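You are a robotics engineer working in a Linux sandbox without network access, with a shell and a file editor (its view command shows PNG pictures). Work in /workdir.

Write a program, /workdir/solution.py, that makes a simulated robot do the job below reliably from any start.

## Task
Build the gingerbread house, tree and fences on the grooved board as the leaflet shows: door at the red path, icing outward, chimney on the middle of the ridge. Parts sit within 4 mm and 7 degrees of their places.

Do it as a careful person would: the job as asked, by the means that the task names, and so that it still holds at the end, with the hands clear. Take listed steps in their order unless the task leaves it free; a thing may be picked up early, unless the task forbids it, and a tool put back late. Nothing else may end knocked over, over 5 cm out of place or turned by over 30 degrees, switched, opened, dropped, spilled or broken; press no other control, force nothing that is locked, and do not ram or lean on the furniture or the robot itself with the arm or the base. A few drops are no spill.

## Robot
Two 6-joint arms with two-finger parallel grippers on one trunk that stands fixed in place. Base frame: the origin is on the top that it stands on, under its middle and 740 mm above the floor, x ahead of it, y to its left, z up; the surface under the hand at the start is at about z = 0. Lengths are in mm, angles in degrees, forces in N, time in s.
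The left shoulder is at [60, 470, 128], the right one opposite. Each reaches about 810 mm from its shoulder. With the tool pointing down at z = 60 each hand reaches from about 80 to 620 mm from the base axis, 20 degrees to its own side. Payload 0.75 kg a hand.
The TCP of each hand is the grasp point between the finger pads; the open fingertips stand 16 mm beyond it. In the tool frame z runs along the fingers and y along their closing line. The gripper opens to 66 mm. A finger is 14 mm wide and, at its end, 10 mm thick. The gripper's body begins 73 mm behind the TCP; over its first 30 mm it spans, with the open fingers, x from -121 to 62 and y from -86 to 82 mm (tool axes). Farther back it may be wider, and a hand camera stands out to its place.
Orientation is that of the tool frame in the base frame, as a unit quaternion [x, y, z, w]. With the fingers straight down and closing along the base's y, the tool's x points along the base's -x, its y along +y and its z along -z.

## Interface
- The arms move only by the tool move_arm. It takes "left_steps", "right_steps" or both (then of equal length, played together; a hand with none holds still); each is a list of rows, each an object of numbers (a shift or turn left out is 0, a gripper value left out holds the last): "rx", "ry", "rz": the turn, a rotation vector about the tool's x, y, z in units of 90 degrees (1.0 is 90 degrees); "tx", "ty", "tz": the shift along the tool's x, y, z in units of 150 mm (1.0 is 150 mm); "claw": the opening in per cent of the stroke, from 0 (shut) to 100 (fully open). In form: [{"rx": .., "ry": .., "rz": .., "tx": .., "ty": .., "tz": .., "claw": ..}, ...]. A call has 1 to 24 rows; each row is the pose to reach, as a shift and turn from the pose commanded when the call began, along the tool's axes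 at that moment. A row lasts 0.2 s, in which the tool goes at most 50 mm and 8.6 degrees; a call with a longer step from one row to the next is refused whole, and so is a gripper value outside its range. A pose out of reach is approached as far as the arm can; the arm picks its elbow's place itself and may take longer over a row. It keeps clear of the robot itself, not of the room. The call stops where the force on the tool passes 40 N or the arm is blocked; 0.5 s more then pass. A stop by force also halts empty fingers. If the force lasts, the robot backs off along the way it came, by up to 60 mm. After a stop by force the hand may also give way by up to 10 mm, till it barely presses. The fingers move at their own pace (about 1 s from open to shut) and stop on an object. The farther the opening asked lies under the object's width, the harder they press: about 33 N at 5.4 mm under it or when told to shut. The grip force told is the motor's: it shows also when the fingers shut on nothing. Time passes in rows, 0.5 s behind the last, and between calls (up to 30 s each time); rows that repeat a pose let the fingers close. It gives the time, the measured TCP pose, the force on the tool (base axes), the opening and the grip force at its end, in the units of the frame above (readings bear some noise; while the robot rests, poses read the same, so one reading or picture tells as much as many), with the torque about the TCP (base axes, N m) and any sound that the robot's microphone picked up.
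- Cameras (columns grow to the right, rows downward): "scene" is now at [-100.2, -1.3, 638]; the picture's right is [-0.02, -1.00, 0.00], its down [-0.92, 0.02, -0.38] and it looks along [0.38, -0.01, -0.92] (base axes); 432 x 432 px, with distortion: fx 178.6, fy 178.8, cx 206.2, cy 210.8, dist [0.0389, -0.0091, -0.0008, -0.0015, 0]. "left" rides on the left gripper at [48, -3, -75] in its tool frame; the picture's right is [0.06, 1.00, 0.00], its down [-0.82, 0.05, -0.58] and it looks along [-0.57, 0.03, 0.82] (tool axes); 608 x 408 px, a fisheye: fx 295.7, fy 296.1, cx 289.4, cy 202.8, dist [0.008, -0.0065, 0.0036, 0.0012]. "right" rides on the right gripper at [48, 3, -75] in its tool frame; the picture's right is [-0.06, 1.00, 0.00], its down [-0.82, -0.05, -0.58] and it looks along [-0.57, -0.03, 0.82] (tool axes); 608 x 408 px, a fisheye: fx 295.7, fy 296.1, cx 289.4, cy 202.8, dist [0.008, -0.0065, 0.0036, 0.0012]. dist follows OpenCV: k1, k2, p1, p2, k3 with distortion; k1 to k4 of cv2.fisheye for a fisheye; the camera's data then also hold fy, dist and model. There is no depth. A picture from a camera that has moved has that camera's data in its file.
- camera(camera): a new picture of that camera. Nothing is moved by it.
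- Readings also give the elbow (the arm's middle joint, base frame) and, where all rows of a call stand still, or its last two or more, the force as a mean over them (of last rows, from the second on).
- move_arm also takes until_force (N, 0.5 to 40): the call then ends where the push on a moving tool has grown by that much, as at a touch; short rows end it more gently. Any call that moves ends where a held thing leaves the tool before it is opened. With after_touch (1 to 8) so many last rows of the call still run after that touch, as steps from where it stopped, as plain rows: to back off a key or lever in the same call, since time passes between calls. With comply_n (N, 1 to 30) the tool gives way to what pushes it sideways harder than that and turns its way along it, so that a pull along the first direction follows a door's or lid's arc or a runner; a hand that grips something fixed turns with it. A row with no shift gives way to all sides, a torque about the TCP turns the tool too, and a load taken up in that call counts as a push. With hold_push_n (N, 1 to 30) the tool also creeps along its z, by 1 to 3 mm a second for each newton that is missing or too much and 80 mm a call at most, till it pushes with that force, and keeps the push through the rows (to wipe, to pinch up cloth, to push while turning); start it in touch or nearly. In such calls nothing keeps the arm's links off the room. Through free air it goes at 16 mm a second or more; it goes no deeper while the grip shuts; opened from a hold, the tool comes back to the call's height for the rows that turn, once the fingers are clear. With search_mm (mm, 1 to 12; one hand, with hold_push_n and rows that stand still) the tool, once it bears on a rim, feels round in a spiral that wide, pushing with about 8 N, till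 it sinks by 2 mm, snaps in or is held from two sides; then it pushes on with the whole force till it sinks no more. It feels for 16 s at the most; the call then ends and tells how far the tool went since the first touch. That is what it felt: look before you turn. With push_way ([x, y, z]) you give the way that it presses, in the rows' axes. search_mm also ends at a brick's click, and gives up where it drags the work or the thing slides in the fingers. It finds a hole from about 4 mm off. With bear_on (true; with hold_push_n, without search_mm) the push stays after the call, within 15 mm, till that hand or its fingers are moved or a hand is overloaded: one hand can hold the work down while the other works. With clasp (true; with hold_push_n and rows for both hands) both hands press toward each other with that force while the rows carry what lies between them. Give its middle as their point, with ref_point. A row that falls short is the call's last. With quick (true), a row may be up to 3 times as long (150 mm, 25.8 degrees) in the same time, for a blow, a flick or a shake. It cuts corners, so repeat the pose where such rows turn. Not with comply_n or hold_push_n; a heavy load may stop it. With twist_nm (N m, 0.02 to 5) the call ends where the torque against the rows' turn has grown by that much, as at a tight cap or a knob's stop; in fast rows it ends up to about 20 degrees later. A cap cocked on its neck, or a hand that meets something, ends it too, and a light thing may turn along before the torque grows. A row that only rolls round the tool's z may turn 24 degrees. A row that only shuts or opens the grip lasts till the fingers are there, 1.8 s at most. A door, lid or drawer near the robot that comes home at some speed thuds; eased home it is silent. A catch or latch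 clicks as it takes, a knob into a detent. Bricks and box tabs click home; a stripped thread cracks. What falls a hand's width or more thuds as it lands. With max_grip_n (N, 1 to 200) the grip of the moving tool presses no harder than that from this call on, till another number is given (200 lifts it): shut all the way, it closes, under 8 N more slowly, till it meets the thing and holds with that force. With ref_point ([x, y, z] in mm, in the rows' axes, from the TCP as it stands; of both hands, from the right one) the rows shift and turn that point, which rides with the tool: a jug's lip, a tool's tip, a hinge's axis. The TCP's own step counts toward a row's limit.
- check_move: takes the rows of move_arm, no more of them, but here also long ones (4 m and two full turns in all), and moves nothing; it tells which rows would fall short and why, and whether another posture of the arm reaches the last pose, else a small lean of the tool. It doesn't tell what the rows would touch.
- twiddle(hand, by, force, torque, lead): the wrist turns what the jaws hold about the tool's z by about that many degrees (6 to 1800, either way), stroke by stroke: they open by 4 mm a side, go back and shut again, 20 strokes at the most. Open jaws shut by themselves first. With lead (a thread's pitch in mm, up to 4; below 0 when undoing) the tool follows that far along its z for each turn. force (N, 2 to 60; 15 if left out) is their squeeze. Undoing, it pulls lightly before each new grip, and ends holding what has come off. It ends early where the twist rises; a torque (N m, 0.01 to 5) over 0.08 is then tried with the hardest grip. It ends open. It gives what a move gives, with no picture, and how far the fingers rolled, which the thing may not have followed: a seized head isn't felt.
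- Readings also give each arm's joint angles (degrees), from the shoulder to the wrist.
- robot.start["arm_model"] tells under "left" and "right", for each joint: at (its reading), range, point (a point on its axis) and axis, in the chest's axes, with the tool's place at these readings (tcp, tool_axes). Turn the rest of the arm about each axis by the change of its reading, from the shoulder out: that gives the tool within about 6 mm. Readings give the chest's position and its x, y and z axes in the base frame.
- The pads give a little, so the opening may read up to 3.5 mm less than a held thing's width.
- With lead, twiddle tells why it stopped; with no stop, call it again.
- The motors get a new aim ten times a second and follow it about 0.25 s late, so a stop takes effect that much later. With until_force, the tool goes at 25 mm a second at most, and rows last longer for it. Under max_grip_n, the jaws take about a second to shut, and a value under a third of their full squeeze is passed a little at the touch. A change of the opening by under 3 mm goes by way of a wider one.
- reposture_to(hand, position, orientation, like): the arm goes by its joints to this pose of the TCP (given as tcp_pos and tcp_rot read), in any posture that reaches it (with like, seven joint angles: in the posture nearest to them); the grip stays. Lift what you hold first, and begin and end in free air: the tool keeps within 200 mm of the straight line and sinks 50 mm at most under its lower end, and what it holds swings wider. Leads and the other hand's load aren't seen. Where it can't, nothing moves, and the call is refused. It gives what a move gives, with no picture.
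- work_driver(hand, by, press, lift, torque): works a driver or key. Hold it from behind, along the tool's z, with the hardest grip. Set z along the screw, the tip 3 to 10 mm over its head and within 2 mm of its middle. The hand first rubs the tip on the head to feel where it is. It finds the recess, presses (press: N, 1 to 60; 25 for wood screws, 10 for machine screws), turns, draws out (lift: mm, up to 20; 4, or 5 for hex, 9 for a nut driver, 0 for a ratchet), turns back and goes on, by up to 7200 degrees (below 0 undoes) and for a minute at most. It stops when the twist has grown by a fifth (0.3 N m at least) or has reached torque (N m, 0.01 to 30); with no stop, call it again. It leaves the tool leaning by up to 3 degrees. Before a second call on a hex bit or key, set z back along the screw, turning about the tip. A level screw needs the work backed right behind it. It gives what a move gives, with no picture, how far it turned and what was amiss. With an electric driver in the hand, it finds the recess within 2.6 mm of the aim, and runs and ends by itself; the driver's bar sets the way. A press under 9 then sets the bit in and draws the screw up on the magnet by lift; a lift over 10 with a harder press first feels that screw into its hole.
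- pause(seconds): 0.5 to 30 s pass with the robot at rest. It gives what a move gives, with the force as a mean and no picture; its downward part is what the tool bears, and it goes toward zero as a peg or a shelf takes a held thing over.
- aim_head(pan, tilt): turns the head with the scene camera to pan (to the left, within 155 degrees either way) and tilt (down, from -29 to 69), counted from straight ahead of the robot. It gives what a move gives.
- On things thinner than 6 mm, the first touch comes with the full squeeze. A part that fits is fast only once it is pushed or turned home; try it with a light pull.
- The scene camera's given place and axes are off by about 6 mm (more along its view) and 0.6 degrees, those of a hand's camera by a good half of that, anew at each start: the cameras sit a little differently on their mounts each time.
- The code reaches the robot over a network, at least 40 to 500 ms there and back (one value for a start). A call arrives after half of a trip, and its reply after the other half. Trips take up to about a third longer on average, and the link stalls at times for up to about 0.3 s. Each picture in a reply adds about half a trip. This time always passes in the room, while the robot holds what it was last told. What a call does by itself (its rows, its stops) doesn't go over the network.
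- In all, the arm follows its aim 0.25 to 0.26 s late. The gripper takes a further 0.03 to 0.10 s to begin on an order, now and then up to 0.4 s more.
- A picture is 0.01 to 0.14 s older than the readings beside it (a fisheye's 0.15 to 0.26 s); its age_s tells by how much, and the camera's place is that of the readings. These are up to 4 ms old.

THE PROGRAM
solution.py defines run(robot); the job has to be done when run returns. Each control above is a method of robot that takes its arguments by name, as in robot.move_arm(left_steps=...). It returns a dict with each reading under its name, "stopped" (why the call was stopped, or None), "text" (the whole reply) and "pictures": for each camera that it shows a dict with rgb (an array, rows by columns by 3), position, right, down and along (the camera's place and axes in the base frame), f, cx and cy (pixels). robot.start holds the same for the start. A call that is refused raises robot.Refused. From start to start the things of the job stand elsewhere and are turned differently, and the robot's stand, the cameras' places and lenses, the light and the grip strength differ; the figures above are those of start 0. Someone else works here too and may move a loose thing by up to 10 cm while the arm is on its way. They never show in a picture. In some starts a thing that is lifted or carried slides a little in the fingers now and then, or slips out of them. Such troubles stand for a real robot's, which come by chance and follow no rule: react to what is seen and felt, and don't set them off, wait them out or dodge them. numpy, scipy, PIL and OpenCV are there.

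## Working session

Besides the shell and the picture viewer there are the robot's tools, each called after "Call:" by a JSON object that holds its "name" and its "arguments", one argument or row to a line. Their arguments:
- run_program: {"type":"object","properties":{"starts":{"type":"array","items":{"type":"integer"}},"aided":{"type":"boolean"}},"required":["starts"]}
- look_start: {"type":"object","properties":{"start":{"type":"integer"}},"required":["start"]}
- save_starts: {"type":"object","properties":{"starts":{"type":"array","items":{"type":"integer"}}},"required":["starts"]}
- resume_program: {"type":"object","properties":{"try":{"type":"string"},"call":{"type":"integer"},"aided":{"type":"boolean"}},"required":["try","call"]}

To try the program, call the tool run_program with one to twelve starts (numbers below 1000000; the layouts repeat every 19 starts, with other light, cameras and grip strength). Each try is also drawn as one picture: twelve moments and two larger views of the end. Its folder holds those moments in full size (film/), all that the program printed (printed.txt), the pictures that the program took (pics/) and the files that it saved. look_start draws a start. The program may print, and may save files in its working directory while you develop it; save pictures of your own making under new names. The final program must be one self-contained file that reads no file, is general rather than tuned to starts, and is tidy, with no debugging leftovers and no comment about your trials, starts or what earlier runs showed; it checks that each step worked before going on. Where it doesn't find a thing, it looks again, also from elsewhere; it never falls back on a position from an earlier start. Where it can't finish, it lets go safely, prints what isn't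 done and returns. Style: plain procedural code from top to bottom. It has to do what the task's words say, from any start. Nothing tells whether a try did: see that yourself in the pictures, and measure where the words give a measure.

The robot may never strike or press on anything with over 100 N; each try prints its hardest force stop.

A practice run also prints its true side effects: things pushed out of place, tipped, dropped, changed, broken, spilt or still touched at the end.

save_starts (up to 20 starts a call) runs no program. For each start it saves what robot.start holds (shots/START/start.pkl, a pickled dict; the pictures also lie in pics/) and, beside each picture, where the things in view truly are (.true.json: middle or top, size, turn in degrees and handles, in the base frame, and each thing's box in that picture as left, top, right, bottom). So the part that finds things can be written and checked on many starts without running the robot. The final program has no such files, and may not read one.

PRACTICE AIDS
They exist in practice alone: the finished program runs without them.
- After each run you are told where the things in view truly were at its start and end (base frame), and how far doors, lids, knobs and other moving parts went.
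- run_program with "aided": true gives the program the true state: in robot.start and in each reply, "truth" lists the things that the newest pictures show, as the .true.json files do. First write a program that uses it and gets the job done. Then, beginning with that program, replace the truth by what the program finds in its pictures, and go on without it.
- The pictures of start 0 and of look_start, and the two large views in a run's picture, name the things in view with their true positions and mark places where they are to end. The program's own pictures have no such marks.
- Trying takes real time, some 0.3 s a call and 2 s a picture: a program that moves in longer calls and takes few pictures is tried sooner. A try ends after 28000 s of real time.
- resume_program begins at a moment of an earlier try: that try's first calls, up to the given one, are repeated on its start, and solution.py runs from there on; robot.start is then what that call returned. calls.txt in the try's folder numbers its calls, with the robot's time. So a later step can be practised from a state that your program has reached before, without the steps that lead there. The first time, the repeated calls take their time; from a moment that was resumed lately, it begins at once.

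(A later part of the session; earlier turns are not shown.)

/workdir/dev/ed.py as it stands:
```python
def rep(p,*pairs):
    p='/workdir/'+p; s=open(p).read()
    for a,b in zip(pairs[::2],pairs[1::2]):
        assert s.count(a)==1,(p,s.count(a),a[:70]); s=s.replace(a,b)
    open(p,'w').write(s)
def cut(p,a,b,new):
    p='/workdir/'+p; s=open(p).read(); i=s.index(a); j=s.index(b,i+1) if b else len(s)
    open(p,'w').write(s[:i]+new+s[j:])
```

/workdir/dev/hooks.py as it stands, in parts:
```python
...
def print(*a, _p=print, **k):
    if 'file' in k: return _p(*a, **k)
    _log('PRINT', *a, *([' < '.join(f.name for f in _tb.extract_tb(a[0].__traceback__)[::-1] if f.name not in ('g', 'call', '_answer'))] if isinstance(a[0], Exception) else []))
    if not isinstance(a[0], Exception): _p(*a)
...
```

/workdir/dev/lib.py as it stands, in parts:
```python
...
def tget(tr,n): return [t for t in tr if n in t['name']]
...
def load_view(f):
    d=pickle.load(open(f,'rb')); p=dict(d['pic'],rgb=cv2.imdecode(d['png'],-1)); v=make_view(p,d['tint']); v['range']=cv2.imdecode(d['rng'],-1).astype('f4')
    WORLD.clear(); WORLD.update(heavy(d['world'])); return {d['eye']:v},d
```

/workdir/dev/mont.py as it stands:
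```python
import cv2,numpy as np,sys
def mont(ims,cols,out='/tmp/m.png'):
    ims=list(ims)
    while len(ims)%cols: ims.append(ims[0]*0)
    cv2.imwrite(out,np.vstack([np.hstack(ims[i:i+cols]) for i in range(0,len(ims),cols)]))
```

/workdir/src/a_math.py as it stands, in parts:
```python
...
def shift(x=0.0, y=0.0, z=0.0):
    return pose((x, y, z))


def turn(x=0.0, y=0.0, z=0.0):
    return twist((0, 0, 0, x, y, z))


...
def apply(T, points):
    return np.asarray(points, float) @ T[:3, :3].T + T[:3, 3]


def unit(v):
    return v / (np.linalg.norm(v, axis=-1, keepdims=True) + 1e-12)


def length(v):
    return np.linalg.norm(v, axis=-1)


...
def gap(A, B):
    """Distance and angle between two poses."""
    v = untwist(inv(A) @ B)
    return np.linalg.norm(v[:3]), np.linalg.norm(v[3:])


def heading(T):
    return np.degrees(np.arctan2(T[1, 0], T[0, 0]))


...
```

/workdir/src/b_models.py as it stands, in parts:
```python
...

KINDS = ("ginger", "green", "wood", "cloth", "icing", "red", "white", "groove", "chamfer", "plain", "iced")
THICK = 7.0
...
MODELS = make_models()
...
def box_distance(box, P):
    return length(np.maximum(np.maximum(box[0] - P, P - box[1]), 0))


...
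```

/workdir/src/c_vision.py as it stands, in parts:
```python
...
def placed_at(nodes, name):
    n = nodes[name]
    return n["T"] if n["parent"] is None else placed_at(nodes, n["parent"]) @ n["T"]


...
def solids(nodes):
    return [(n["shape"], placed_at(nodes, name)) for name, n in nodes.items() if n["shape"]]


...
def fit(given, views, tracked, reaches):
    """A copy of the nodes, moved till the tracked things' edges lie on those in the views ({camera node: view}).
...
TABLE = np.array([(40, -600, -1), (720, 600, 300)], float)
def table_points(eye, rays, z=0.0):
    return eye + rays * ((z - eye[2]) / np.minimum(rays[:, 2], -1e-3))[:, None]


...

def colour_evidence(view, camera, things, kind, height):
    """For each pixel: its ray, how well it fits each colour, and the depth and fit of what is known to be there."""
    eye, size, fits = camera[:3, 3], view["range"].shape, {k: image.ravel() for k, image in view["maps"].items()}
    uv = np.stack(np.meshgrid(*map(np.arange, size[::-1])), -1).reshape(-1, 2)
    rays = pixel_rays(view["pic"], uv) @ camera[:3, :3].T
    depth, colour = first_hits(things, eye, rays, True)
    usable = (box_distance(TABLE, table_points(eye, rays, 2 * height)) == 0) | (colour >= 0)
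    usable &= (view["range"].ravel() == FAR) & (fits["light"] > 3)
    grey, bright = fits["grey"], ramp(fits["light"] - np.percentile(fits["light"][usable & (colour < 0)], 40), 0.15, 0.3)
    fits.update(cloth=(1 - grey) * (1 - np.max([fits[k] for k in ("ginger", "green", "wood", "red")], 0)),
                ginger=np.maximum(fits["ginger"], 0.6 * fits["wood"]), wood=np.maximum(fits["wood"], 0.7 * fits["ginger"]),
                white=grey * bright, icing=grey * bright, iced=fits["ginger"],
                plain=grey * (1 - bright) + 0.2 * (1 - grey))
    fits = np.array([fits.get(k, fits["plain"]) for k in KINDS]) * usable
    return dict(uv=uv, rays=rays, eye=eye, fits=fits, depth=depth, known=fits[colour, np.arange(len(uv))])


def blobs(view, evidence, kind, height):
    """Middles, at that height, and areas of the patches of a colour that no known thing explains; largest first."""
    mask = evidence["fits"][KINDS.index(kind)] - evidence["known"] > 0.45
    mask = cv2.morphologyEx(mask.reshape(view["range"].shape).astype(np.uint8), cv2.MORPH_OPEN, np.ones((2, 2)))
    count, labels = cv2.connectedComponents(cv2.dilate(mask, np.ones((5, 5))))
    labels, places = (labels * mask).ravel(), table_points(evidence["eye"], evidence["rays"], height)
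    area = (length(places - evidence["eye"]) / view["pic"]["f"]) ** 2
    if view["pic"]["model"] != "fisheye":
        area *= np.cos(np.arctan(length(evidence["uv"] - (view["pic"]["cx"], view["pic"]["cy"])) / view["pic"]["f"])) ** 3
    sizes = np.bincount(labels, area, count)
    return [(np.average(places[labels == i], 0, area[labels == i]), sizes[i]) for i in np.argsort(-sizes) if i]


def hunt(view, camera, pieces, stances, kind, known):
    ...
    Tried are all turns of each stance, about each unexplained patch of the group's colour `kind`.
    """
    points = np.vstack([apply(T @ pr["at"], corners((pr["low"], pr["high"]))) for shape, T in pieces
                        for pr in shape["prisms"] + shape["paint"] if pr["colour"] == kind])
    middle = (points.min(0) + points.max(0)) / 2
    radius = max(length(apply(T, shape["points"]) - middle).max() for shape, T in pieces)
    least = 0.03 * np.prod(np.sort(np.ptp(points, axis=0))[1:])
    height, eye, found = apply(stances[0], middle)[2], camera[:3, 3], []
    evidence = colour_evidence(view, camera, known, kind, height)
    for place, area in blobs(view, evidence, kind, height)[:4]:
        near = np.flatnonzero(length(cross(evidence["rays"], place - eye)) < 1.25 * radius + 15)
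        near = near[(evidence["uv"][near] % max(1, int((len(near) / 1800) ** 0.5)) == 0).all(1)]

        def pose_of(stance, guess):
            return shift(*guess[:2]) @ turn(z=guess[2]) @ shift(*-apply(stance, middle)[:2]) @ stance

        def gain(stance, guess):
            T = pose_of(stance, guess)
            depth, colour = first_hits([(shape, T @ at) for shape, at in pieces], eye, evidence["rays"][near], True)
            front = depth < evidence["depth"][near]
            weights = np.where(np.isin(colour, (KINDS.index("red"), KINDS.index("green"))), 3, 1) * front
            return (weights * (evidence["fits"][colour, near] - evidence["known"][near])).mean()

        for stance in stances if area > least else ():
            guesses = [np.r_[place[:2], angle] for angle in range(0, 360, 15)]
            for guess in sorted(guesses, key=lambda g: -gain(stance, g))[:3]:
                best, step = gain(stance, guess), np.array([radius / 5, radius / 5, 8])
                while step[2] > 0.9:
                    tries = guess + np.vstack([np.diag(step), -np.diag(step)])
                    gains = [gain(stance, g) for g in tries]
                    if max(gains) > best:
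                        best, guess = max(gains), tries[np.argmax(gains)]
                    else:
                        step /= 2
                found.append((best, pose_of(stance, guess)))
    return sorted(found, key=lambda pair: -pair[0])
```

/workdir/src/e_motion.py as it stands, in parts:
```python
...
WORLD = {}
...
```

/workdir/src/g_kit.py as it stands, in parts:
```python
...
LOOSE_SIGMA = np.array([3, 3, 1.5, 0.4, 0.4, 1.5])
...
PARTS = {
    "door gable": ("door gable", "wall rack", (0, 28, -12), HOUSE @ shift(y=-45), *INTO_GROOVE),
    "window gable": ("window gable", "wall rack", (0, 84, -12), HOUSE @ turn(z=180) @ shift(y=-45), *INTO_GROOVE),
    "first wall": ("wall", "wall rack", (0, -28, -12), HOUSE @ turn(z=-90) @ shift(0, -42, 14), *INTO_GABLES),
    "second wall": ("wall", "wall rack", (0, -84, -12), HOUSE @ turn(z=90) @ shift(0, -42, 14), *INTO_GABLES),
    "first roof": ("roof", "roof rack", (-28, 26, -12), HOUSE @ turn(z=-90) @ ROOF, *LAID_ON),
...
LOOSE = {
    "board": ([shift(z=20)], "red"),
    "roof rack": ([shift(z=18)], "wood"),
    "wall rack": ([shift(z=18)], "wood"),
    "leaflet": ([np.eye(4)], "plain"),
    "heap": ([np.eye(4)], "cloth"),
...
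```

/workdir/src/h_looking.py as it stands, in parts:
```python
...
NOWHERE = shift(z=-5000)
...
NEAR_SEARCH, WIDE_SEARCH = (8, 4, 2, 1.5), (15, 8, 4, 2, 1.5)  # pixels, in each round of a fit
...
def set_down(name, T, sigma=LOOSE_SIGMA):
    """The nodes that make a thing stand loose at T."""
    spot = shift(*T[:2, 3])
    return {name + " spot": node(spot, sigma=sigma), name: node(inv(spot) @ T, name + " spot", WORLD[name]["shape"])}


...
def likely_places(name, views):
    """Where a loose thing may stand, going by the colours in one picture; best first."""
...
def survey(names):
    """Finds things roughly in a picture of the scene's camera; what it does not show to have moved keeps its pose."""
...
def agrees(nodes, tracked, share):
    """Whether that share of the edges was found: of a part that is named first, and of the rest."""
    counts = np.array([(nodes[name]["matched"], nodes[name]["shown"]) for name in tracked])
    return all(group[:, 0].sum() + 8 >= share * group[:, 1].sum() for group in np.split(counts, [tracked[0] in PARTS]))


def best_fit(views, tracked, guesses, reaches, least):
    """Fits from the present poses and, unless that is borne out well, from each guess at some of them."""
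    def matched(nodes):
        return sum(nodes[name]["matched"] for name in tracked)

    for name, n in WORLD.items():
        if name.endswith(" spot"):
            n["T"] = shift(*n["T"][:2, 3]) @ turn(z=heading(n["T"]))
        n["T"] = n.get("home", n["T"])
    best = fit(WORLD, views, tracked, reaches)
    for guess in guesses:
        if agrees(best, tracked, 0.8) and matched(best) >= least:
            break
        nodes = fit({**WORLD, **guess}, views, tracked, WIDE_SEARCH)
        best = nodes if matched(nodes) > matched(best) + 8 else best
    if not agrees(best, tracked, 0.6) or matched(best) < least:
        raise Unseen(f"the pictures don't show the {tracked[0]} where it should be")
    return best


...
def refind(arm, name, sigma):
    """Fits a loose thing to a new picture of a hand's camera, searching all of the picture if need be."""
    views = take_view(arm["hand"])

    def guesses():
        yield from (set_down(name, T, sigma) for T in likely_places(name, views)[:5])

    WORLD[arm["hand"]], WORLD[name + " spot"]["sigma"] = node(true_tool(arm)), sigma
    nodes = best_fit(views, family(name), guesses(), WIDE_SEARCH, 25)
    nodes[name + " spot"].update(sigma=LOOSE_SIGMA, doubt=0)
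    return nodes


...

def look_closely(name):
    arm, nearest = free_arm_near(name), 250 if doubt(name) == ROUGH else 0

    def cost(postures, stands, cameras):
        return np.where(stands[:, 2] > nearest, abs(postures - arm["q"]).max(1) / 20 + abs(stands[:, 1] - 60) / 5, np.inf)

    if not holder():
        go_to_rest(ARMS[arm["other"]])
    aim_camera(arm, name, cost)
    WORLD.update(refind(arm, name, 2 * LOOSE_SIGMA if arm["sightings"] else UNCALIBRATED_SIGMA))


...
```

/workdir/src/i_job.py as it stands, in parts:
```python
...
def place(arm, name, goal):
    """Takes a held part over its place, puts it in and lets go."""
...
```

View /tmp/m.png

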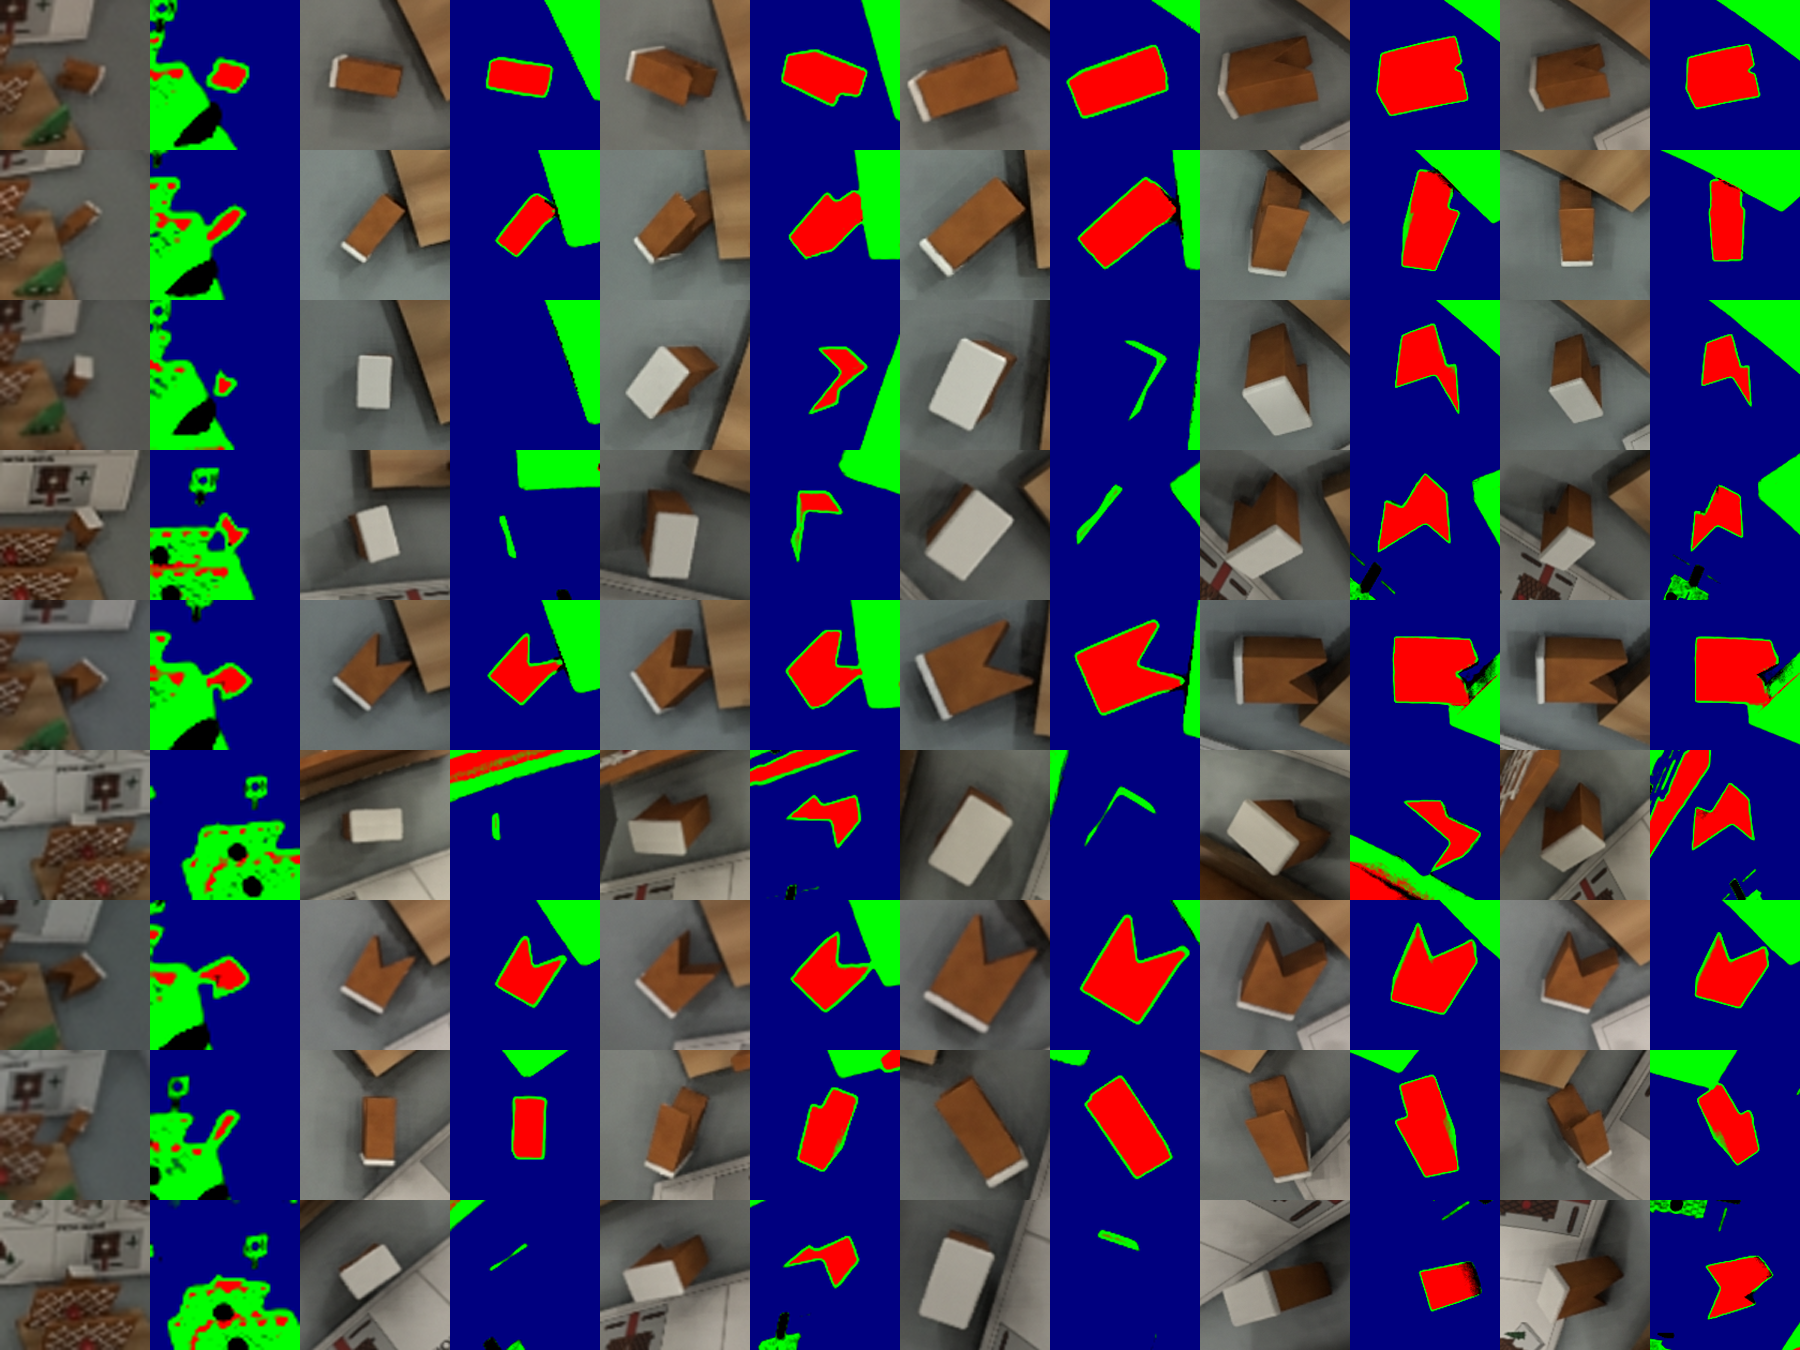

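```bash
cd /workdir; cat > /tmp/t2.py <<'E'
exec(open('/workdir/dev/lib.py').read())
from multiprocessing import Pool
def one(a):
    r,tag=a
    try: vs,d=load_view(f'{r}/view_{tag}.pkl')
    except Exception: return '-'
    c=np.array(tget(d['truth'],'chimney')[0]['centre']); WORLD.update(set_down('chimney',NOWHERE)); t0=time.time()
    P=likely_places('chimney',vs); out=[]
    mid=MODELS['chimney']['box'].mean(0)
    if tag[0]=='s': return 'S'+' '.join('%.0f'%length((apply(T,mid)-c)[:2]) for T in P[:3])
    for T in P[:5]:
        N=fit({**WORLD,**set_down('chimney',T,2*LOOSE_SIGMA)},vs,['chimney'],WIDE_SEARCH); U=placed_at(N,'chimney')
        out.append((N['chimney']['matched'],N['chimney']['shown'],length(apply(U,mid)-c),np.argmax(abs(U[2,:3])),np.degrees(np.arctan2(U[1,2],U[0,2])) if abs(U[2,2])<.5 else heading(U)%180))
    return ('%d/%d e%.0f %s%.0f'%(*max(out)[:3],'sfu'[max(out)[3]],max(out)[4]) if out else 'none')
R=sorted(glob.glob('runs/019*')+glob.glob('runs/020*')); TAGS=('scene2','rest','ch0','ch1','ch2','ch3','ch4'); t0=time.time()
res=Pool(2).map(one,[(r,t) for r in R for t in TAGS])
for i,r in enumerate(R): print(r[-2:],' | '.join('%-19s'%x for x in res[i*7:i*7+7]))
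print(time.time()-t0)
E
OMP_NUM_THREADS=1 python3 /tmp/t2.py
```

```text
77 S                   | none                | 20/39 e311 s-157    | none                | none                | none                | none               
42 S                   | none                | 18/38 e309 s-152    | none                | none                | 10/26 e153 u98      | none               
45 S                   | none                | none                | none                | 56/81 e2 u158       | none                | none               
55 S                   | none                | 56/82 e7 u11        | none                | 9/49 e95 u157       | 11/34 e72 s-156     | none               
76 S                   | none                | 10/43 e256 u62      | none                | none                | none                | none               
81 S                   | none                | 22/30 e171 u89      | none                | 56/56 e4 u73        | 8/10 e118 u75       | none               
86 S                   | 0/15 e263 u49       | 26/35 e322 u85      | none                | 10/55 e159 u125     | none                | 10/59 e41 u167     
89 S7 7 11             | none                | none                | 5/13 e242 u171      | none                | none                | 84/105 e6 s-42     
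92 S                   | none                | 11/27 e167 u61      | none                | 19/39 e97 u89       | 3/38 e34 u62        | none               
131.9009885787964/workdir/src/c_vision.py:312: RuntimeWarning: Mean of empty slice.
  return (weights * (evidence["fits"][colour, near] - evidence["known"][near])).mean()
numpy/_core/_methods.py:144: RuntimeWarning: invalid value encountered in scalar divide
  ret = ret.dtype.type(ret / rcount)
```

```bash
cd /workdir; rm -f /tmp/m.png; cat > /tmp/t3.py <<'E'
exec(open('/workdir/dev/lib.py').read())
ims=[]
for r,tag in (('020_start42','ch1'),('020_start76','ch1'),('020_start92','ch1')):
    vs,d=load_view(f'runs/{r}/view_{tag}.pkl'); (k,v),=vs.items(); WORLD.update(set_down('chimney',NOWHERE))
    ev=colour_evidence(v,placed_at(WORLD,k),solids(WORLD),'ginger',25)
    g=ev['fits'][0].reshape(408,608); kn=ev['known'].reshape(408,608)
    print([(p.round().tolist()[:2],int(a)) for p,a in blobs(v,ev,'ginger',25)[:6]])
    ims+=[v['rgb'][:,:,::-1].astype('u1'),(255*np.dstack([kn,g,g-kn>.45])).astype('u1'),(255*np.dstack([ev['fits'][KINDS.index('icing')].reshape(408,608)]*3)).astype('u1')]
mont([i[::-1,::-1] for i in ims],3)
E
python3 /tmp/t3.py
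```

```text
[([1163.0, -848.0], 1312), ([508.0, -403.0], 441), ([480.0, -391.0], 353), ([354.0, -356.0], 204), ([1101.0, -845.0], 156), ([357.0, -265.0], 149)]
[([1078.0, -731.0], 1334), ([1134.0, -703.0], 1231), ([503.0, -438.0], 520), ([477.0, -422.0], 223), ([344.0, -381.0], 175), ([1479.0, -1135.0], 147)]
[([1150.0, -866.0], 1398), ([1017.0, -440.0], 698), ([559.0, -455.0], 531), ([369.0, -416.0], 500), ([532.0, -430.0], 369), ([553.0, -241.0], 335)]
```

View /tmp/m.png

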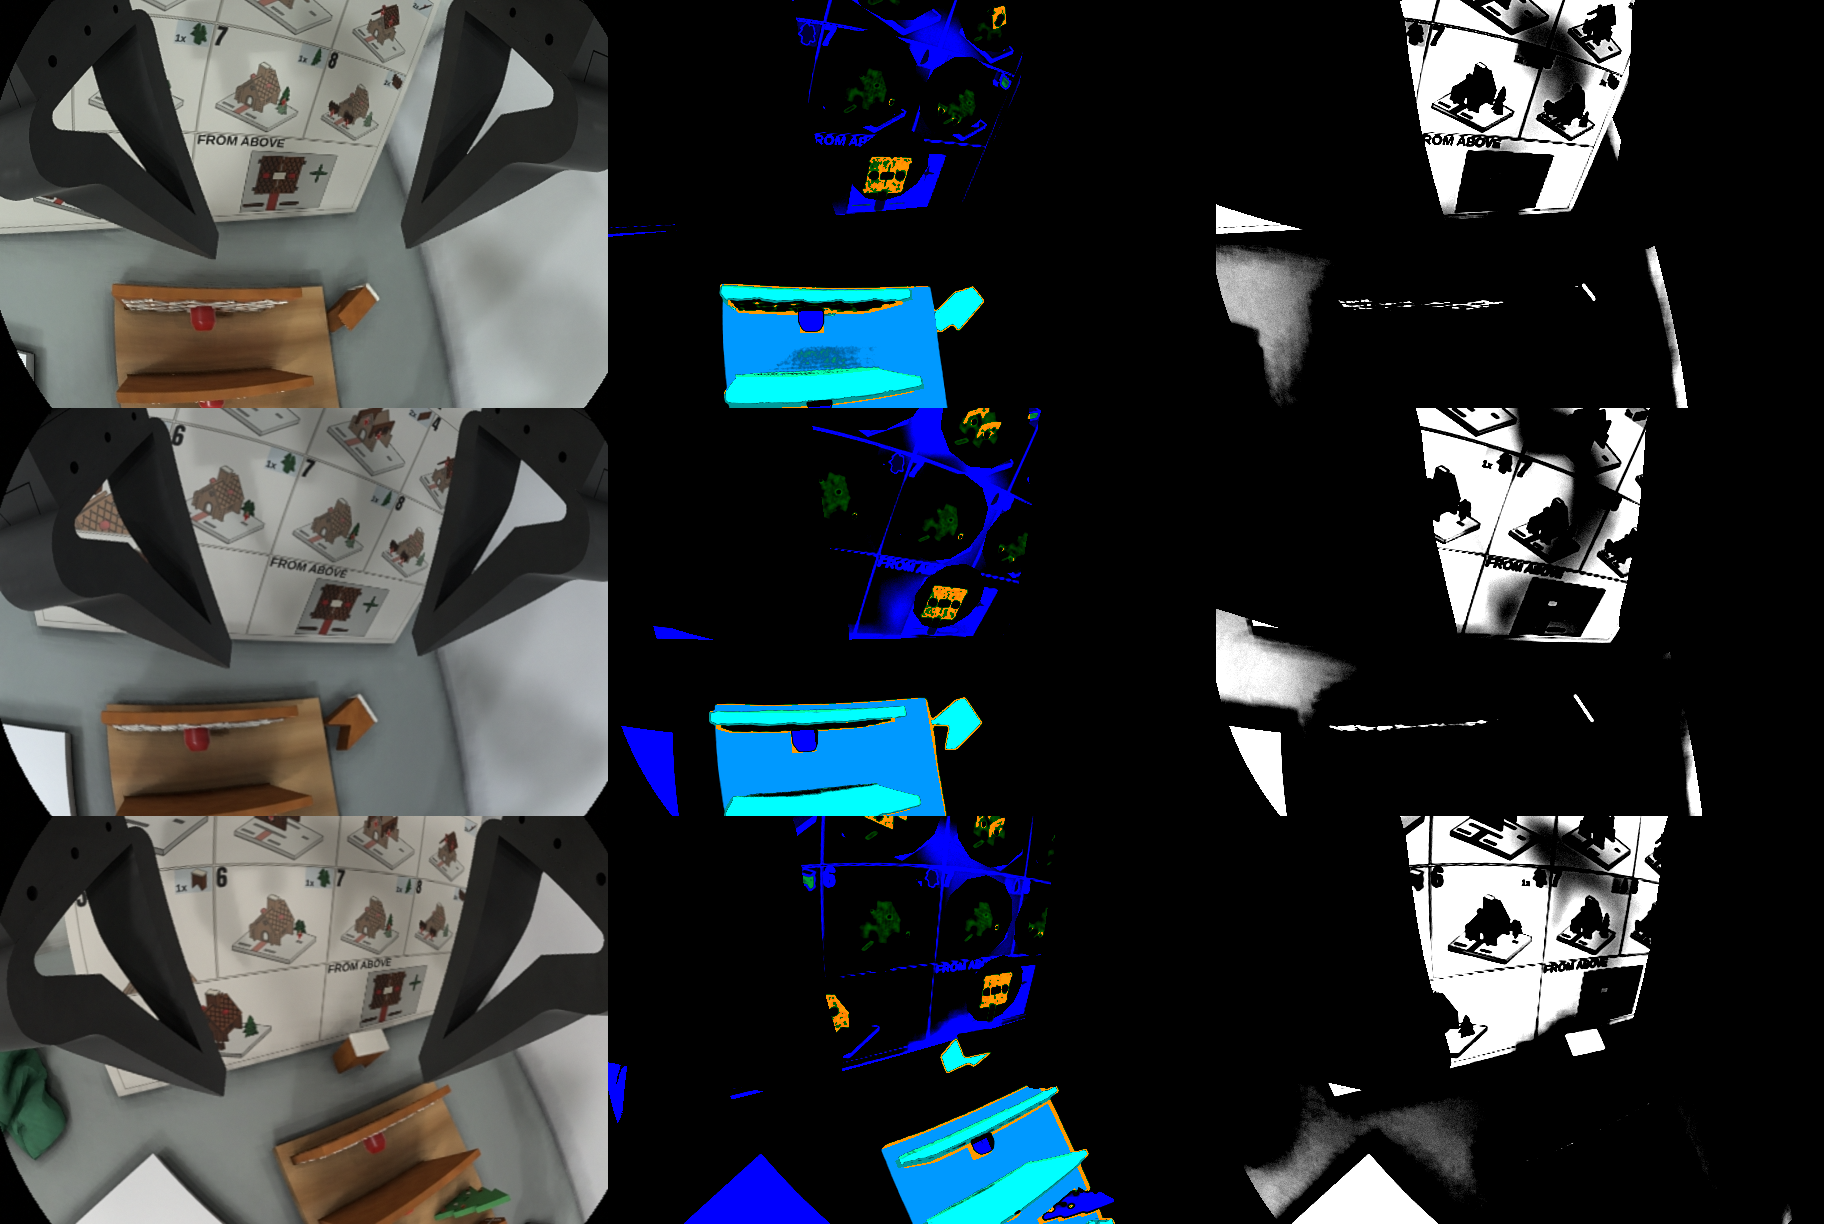

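```bash
cd /workdir; python3 - <<'E'
exec(open('dev/ed.py').read())
rep('src/b_models.py','"chamfer", "plain", "iced")','"chamfer", "iced", "plain")')
rep('src/c_vision.py','''def colour_evidence(view, camera, things, kind, height):''','''def colour_evidence(view, camera, things, height):''',
'''                white=grey * bright, icing=grey * bright, iced=fits["ginger"],
                plain=grey * (1 - bright) + 0.2 * (1 - grey))
''','''                white=grey * bright, icing=grey * bright, plain=grey * (1 - bright) + 0.2 * (1 - grey))
    fits["iced"] = np.maximum(fits["ginger"], fits["icing"])
''',
'''    mask = evidence["fits"][KINDS.index(kind)] - evidence["known"] > 0.45
''','''    places = table_points(evidence["eye"], evidence["rays"], height)
    mask = (evidence["fits"][KINDS.index(kind)] - evidence["known"] > 0.45) & (box_distance(TABLE, places) == 0)
    mask &= length(places - evidence["eye"]) < evidence["depth"] + 40
''',
'''    labels, places = (labels * mask).ravel(), table_points(evidence["eye"], evidence["rays"], height)
    area = (length(places''','''    labels, area = (labels * mask).ravel(), (length(places''',
'colour_evidence(view, camera, known, kind, height)','colour_evidence(view, camera, known, height)')
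E
OMP_NUM_THREADS=1 python3 /tmp/t2.py
```

```text
77 S4 5 6              | 75/88 e7 s-120      | 62/63 e7 s-120      | 104/106 e5 s-120    | 55/58 e7 s-121      | 124/124 e5 s-120    | 123/123 e5 s-120   
42 S6 7 9              | 57/63 e4 s-58       | 47/51 e1 s-59       | 86/88 e2 s-58       | 44/50 e2 s-58       | 76/97 e2 s-58       | 81/82 e2 s-58      
45 S3 3 3              | 100/110 e1 u159     | none                | 121/130 e2 u159     | none                | 117/121 e2 u159     | 118/121 e2 u159    
55 S7 7 7              | 78/84 e7 u11        | none                | 89/127 e7 u11       | none                | 127/133 e7 u11      | 117/120 e7 u11     
76 S3 4 9              | 110/126 e7 f-62     | 77/81 e5 f-62       | 105/112 e5 f-62     | 80/94 e6 f-62       | 85/102 e14 s-62     | 93/111 e12 s-62    
81 S                   | 59/71 e6 u70        | none                | 118/127 e5 u73      | none                | 129/132 e6 u73      | 129/132 e4 u73     
86 S8 8 13             | 117/126 e5 f-66     | 55/58 e4 f-66       | 106/123 e5 f-66     | 79/81 e6 f-66       | 120/136 e3 f-66     | 123/129 e3 f-66    
89 S8 5 14             | 100/105 e1 s-42     | 54/55 e3 s-42       | 98/105 e5 s-42      | 50/57 e3 s-42       | 87/108 e4 s-42      | 86/105 e5 s-42     
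92 S6 8 8              | 82/84 e13 u88       | none                | 108/118 e8 u85      | none                | 93/96 e10 u86       | 95/98 e9 u85       
96.24258494377136
```

```bash
cd /workdir; cat > /tmp/t4.py <<'E'
exec(open('/workdir/dev/lib.py').read())
from multiprocessing import Pool
def one(a):
    r,tag=a
    vs,d=load_view(f'{r}/view_{tag}.pkl')
    c=np.array(tget(d['truth'],'chimney')[0]['centre']); WORLD.update(set_down('chimney',NOWHERE))
    P=likely_places('chimney',vs); out=[]
    mid=MODELS['chimney']['box'].mean(0)
    for T in P[:6]+[P[0]@shift(*mid)@turn(x=180)@shift(*-mid)]:
        N=fit({**WORLD,**set_down('chimney',T,2*LOOSE_SIGMA)},vs,['chimney'],WIDE_SEARCH); U=placed_at(N,'chimney')
        out.append('%d/%d %s%.0f'%(N['chimney']['matched'],N['chimney']['shown'],'sfu'[np.argmax(abs(U[2,:3]))],np.degrees(np.arctan2(U[1,2],U[0,2])) if abs(U[2,2])<.5 else heading(U)%180))
    return r[-2:]+' '+tag+' '+' | '.join(out)
R=[glob.glob('runs/0[12][90]_start%d'%s)[0] for s in (77,42,76,89)]
print(*Pool(2).map(one,[(r,t) for r in R for t in ('ch1','ch2','ch3','ch4')]),sep='\n')
E
OMP_NUM_THREADS=1 python3 /tmp/t4.py
```

```text
77 ch1 104/106 s-120 | 104/106 s-120 | 104/106 s-120 | 14/83 f-98 | 14/83 f-98 | 16/82 f-96 | 55/65 s60
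77 ch2 55/58 s-121 | 55/58 s-121 | 55/58 s-121 | 41/47 s60
77 ch3 124/124 s-120 | 124/124 s-120 | 124/124 s-120 | 24/110 f-68 | 21/107 f-21 | 28/107 f-25 | 67/82 s60
77 ch4 123/123 s-120 | 123/123 s-120 | 123/123 s-120 | 26/110 f-62 | 26/110 f-62 | 22/78 f-29 | 68/82 s60
42 ch1 86/88 s-59 | 86/88 s-58 | 86/88 s-58 | 28/107 f-84 | 24/107 f-85 | 26/105 f-85 | 48/61 s121
42 ch2 44/50 s-58 | 44/50 s-58 | 36/38 s122 | 36/38 s122
42 ch3 76/97 s-58 | 76/97 s-58 | 76/97 s-58 | 43/61 s122
42 ch4 81/82 s-58 | 81/82 s-58 | 81/82 s-58 | 55/55 s122
76 ch1 105/112 f-62 | 105/112 f-62 | 105/112 f-62 | 42/84 s-60 | 42/84 s-60 | 41/84 s-61 | 49/77 f118
76 ch2 80/94 f-62 | 80/94 f-62 | 80/94 f-62 | 40/72 f118
76 ch3 85/102 s-62 | 63/81 s119 | 59/81 s120 | 19/106 f14 | 18/106 f15 | 40/107 f28 | 61/80 s118
76 ch4 93/111 s-62 | 64/88 s120 | 63/88 s120 | 23/111 f13 | 23/105 f16 | 25/114 f9 | 75/84 s117
89 ch1 98/105 s-42 | 98/105 s-42 | 98/105 s-42 | 54/67 s138
89 ch2 50/57 s-42 | 49/56 s-42 | 36/38 s138 | 36/39 s138
89 ch3 87/108 s-42 | 87/108 s-42 | 87/108 s-42 | 47/63 s138
89 ch4 86/105 s-42 | 86/105 s-42 | 86/105 s-42 | 27/67 u137 | 34/67 u135 | 34/67 u135 | 44/63 s138
```

```bash
cd /workdir; python3 - <<'E'
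exec(open('dev/ed.py').read())
rep('src/c_vision.py','''            guesses = [np.r_[place[:2], angle] for angle in range(0, 360, 15)]
''','''            x, y, _ = table_points(eye, unit(place - eye)[None], apply(stance, middle)[2])[0]
            guesses = [np.array([x, y, angle]) for angle in range(0, 360, 15)]
''','''    return sorted(found, key=lambda pair: -pair[0])
''','''    found.sort(key=lambda pair: -pair[0])
    return [(score, T) for i, (score, T) in enumerate(found) if all(max(gap(T, U)) > 8 for _, U in found[:i])]
''')
rep('src/h_looking.py','''def best_fit(views, tracked, guesses, reaches, least):
    """Fits from the present poses and, unless that is borne out well, from each guess at some of them."""''',
'''def best_fit(views, tracked, guesses, reaches, least, enough=0.8):
    """Fits from the present poses and, till enough of the edges bear a fit out, from each guess at some of them."""''',
'agrees(best, tracked, 0.8)','agrees(best, tracked, enough)',
'matched(best) + 8 else','matched(best) + 6 else',
'guesses(), WIDE_SEARCH, 25)','guesses(), WIDE_SEARCH, 25, np.inf if name in PARTS else 0.8)',
'''def look_closely(name):
    arm, nearest''','''def look_closely(name, height):
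    arm, nearest''',
'abs(stands[:, 1] - 60) / 5','abs(stands[:, 1] - height) / 5',
'''                look_closely(name)
                if gap(T, placed_at(WORLD, name))[0] > 40 or name in PARTS:
                    look_closely(name)
''','''                look_closely(name, 58)
                if gap(T, placed_at(WORLD, name))[0] > 40 or name in PARTS:
                    look_closely(name, 78)
''')
E
cat > /tmp/t5.py <<'E'
exec(open('/workdir/dev/lib.py').read())
from multiprocessing import Pool
def one(f):
    global take_view,go_to_rest
    vs,d=load_view(f); take_view=lambda s:vs; t0=time.time()
    survey(LOOSE); out=[]
    for n in LOOSE:
        t=tget(d['truth'],n.replace('heap','shirt'))[0]; T=placed_at(WORLD,n); m=apply(T,MODELS[n]['box'].mean(0))
        out.append('%s %3.0f/%-4.0f'%(n[:4],length((m-t['centre'])[:2]),(heading(T)-t.get('yaw',heading(T))+180)%360-180))
    return f[5:16]+' '+' '.join(out)+' %.0fs'%(time.time()-t0)
print(*Pool(2).map(one,sorted(glob.glob('runs/018*/view_scene0.pkl')+glob.glob('runs/020_start[45]*/view_scene0.pkl'))),sep='\n')
E
OMP_NUM_THREADS=1 python3 /tmp/t5.py;OMP_NUM_THREADS=1 python3 /tmp/t4.py | grep 76
```

```text
77 ch3 123/124 s-120 | 76/114 f-120 | 68/82 s60
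42 ch3 76/97 s-58 | 43/61 s121
76 ch1 105/112 f-62 | 25/93 s176 | 50/77 f118
76 ch2 80/94 f-62 | 42/72 f118
76 ch3 110/125 f-62 | 85/101 s-62 | 64/81 s120 | 58/88 f120 | 70/88 f118
76 ch4 111/125 f-62 | 93/110 s-62 | 61/88 f120 | 63/88 s120 | 68/88 f118multiprocessing.pool.RemoteTraceback: 
"""
Traceback (most recent call last):
  File "/tmp/t5.py", line 8, in one
    t=tget(d['truth'],n.replace('heap','shirt'))[0]; T=placed_at(WORLD,n); m=apply(T,MODELS[n]['box'].mean(0))
      ~~~~~~~~~~~~~~~~~~~~~~~~~~~~~~~~~~~~~~~~~~^^^
IndexError: list index out of range
"""

The above exception was the direct cause of the following exception:

Traceback (most recent call last):
  File "/tmp/t5.py", line 11, in <module>
    print(*Pool(2).map(one,sorted(glob.glob('runs/018*/view_scene0.pkl')+glob.glob('runs/020_start[45]*/view_scene0.pkl'))),sep='\n')
           ~~~~~~~~~~~^^^^^^^^^^^^^^^^^^^^^^^^^^^^^^^^^^^^^^^^^^^^^^^^^^^^^^^^^^^^^^^^^^^^^^^^^^^^^^^^^^^^^^^^^^^^^^^^^^^^^
IndexError: list index out of range
```

```bash
cd /workdir; sed -i "s/t=tget(d\['truth'\],n.replace('heap','shirt'))\[0\]/t=(tget(d['truth'],n.replace('heap','shirt'))+tget(truth(int(f.split('start')[1][:2])),n.replace('heap','shirt')))[0]/" /tmp/t5.py; OMP_NUM_THREADS=1 python3 /tmp/t5.py 2>&1 | tail -20; awk -F'[][ ]' '($2>=330 && $2<=470)' runs/017_start45/log.txt | grep -v -E 'viewpoints|set_opening|look_|find|survey|retreat' | sed -e 's/ t[0-9]* c[0-9]*\] */] /' -e 's/  */ /g' | sed -e 's/board spot\[[^]]*\]//' -e 's/right\[[^]]*\]//' | cut -c1-170 | head -70
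```

```text
018_start76 boar  18/-1   roof  14/0    wall  12/1    leaf   8/2    heap  18/0    chim  17/-178 13s
018_start77 boar  12/1    roof   8/-0   wall  12/-1   leaf   5/0    heap  16/0    chim  10/-9   14s
018_start80 boar  10/2    roof  12/0    wall   4/0    leaf  24/2    heap  10/0    chim  11/-1   12s
018_start81 boar  14/-1   roof  14/-1   wall  16/1    leaf  17/1    heap  20/0    chim 581/-74  11s
018_start83 boar   4/-1   roof   6/-1   wall   9/1    leaf  11/1    heap  14/0    chim   6/171  15s
018_start84 boar  16/-1   roof  20/-1   wall  17/0    leaf  27/0    heap  18/0    chim  22/-1   16s
018_start86 boar  10/0    roof  13/1    wall   7/-0   leaf  12/3    heap  12/0    chim  24/24   17s
018_start87 boar   9/0    roof   9/0    wall   6/-2   leaf  16/2    heap  12/0    chim   7/-178 15s
018_start89 boar   7/1    roof   2/-1   wall   5/-1   leaf   7/1    heap   1/0    chim   9/179  12s
018_start91 boar  15/1    roof  15/1    wall  10/0    leaf  16/1    heap  21/0    chim  13/-164 12s
018_start92 boar   8/1    roof  10/-1   wall  10/-1   leaf  22/-1   heap  14/0    chim  10/-175 12s
018_start93 boar   2/2    roof   2/0    wall   6/-1   leaf  10/0    heap   4/0    chim   9/-3   12s
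020_start42 boar   7/-0   roof  12/0    wall  12/-1   leaf  18/1    heap  18/0    chim  12/2    13s
020_start45 boar   7/-1   roof   8/-0   wall  13/1    leaf  18/1    heap  13/0    chim  13/175  11s
020_start55 boar   4/2    roof   5/-1   wall   9/-0   leaf  13/0    heap  12/0    chim   3/1    13s
[330] fit#59 OK x1 l+r sewa 69/72 bo 171/180 doga 66/69 wiga 31/33 fiwa 96/104 |   grip[-0.8 0.1 0.2 -0.6 0.2 0.2]
[339] settle 5.5 in 9
[341] sink left second wall -> True [ -4. -3.6 -12.7 -1.5 -1. 0. ] rocks 0
[350] settle 4.4 in 9
[352] fit#60 OK x1 l+r sewa 80/84 bo 135/148 doga 64/64 wiga 29/31 fiwa 86/90 |   grip[ 0.8 0.2 -0.3 -0.7 -0.3 0.2]
[361] settle 5.2 in 9
[366] sink left second wall -> False [-5.2 -2.4 -0.9 -1. -0.4 -0.7] rocks 2
[375] settle 5.6 in 9
[377] fit#61 OK x1 l+r sewa 79/81 bo 130/145 doga 63/64 wiga 31/36 fiwa 90/111 |   grip[ 0.7 0. 0.1 -0.7 -0.9 0.2]
[386] settle 7.1 in 9
[392] sink left second wall -> False [-6.3 -3.6 -1.7 -0.9 0.8 -1.3] rocks 2
[401] settle 8.2 in 9
[403] fit#62 OK x1 l+r sewa 59/66 bo 134/145 doga 58/65 wiga 27/39 fiwa 63/105 |   grip[-0.5 -0. 0.4 -0.1 -0.8 0. ]
[412] settle 10.3 in 9
[414] fit#63 OK x14 l+r sewa 60/64 bo 108/143 doga 61/61 wiga 32/50 fiwa 58/117 |   grip[ 0.9 -0. -0.1 0.3 -0.5 0. ]
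[423] settle 8.3 in 9
[429] sink left second wall -> False [-7.9 -5.1 -2.1 -0.9 0.6 -1.6] rocks 2
[438] settle 5.1 in 9
[440] fit#64 OK x14 l+r sewa 58/60 bo 103/143 doga 46/66 wiga 34/51 fiwa 78/123 |   grip[-0. -0.3 0.4 0.2 -0.6 -0.5]
[446] settle 1.5 in 6
[448] fit#65 OK x14 l+r sewa 59/60 bo 126/142 doga 32/63 wiga 32/41 fiwa 66/106 |   grip[ 0.7 0.2 -1.4 0.4 1. -0.1]
[451] settle 1.3 in 3
[453] fit#66 OK x14 l+r sewa 56/63 bo 131/143 doga 34/63 wiga 32/54 fiwa 55/98 |   grip[ 1. -0. -0.8 0.3 0.2 0. ]
[460] settle 1.0 in 7
[462] sink left second wall -> True [ 1. 0.3 -4.6 1.7 -0.9 0.2] rocks 0
[469] sink left second wall -> False [-1.5 1.9 21.9 0.9 0.4 0.1] rocks 3
```

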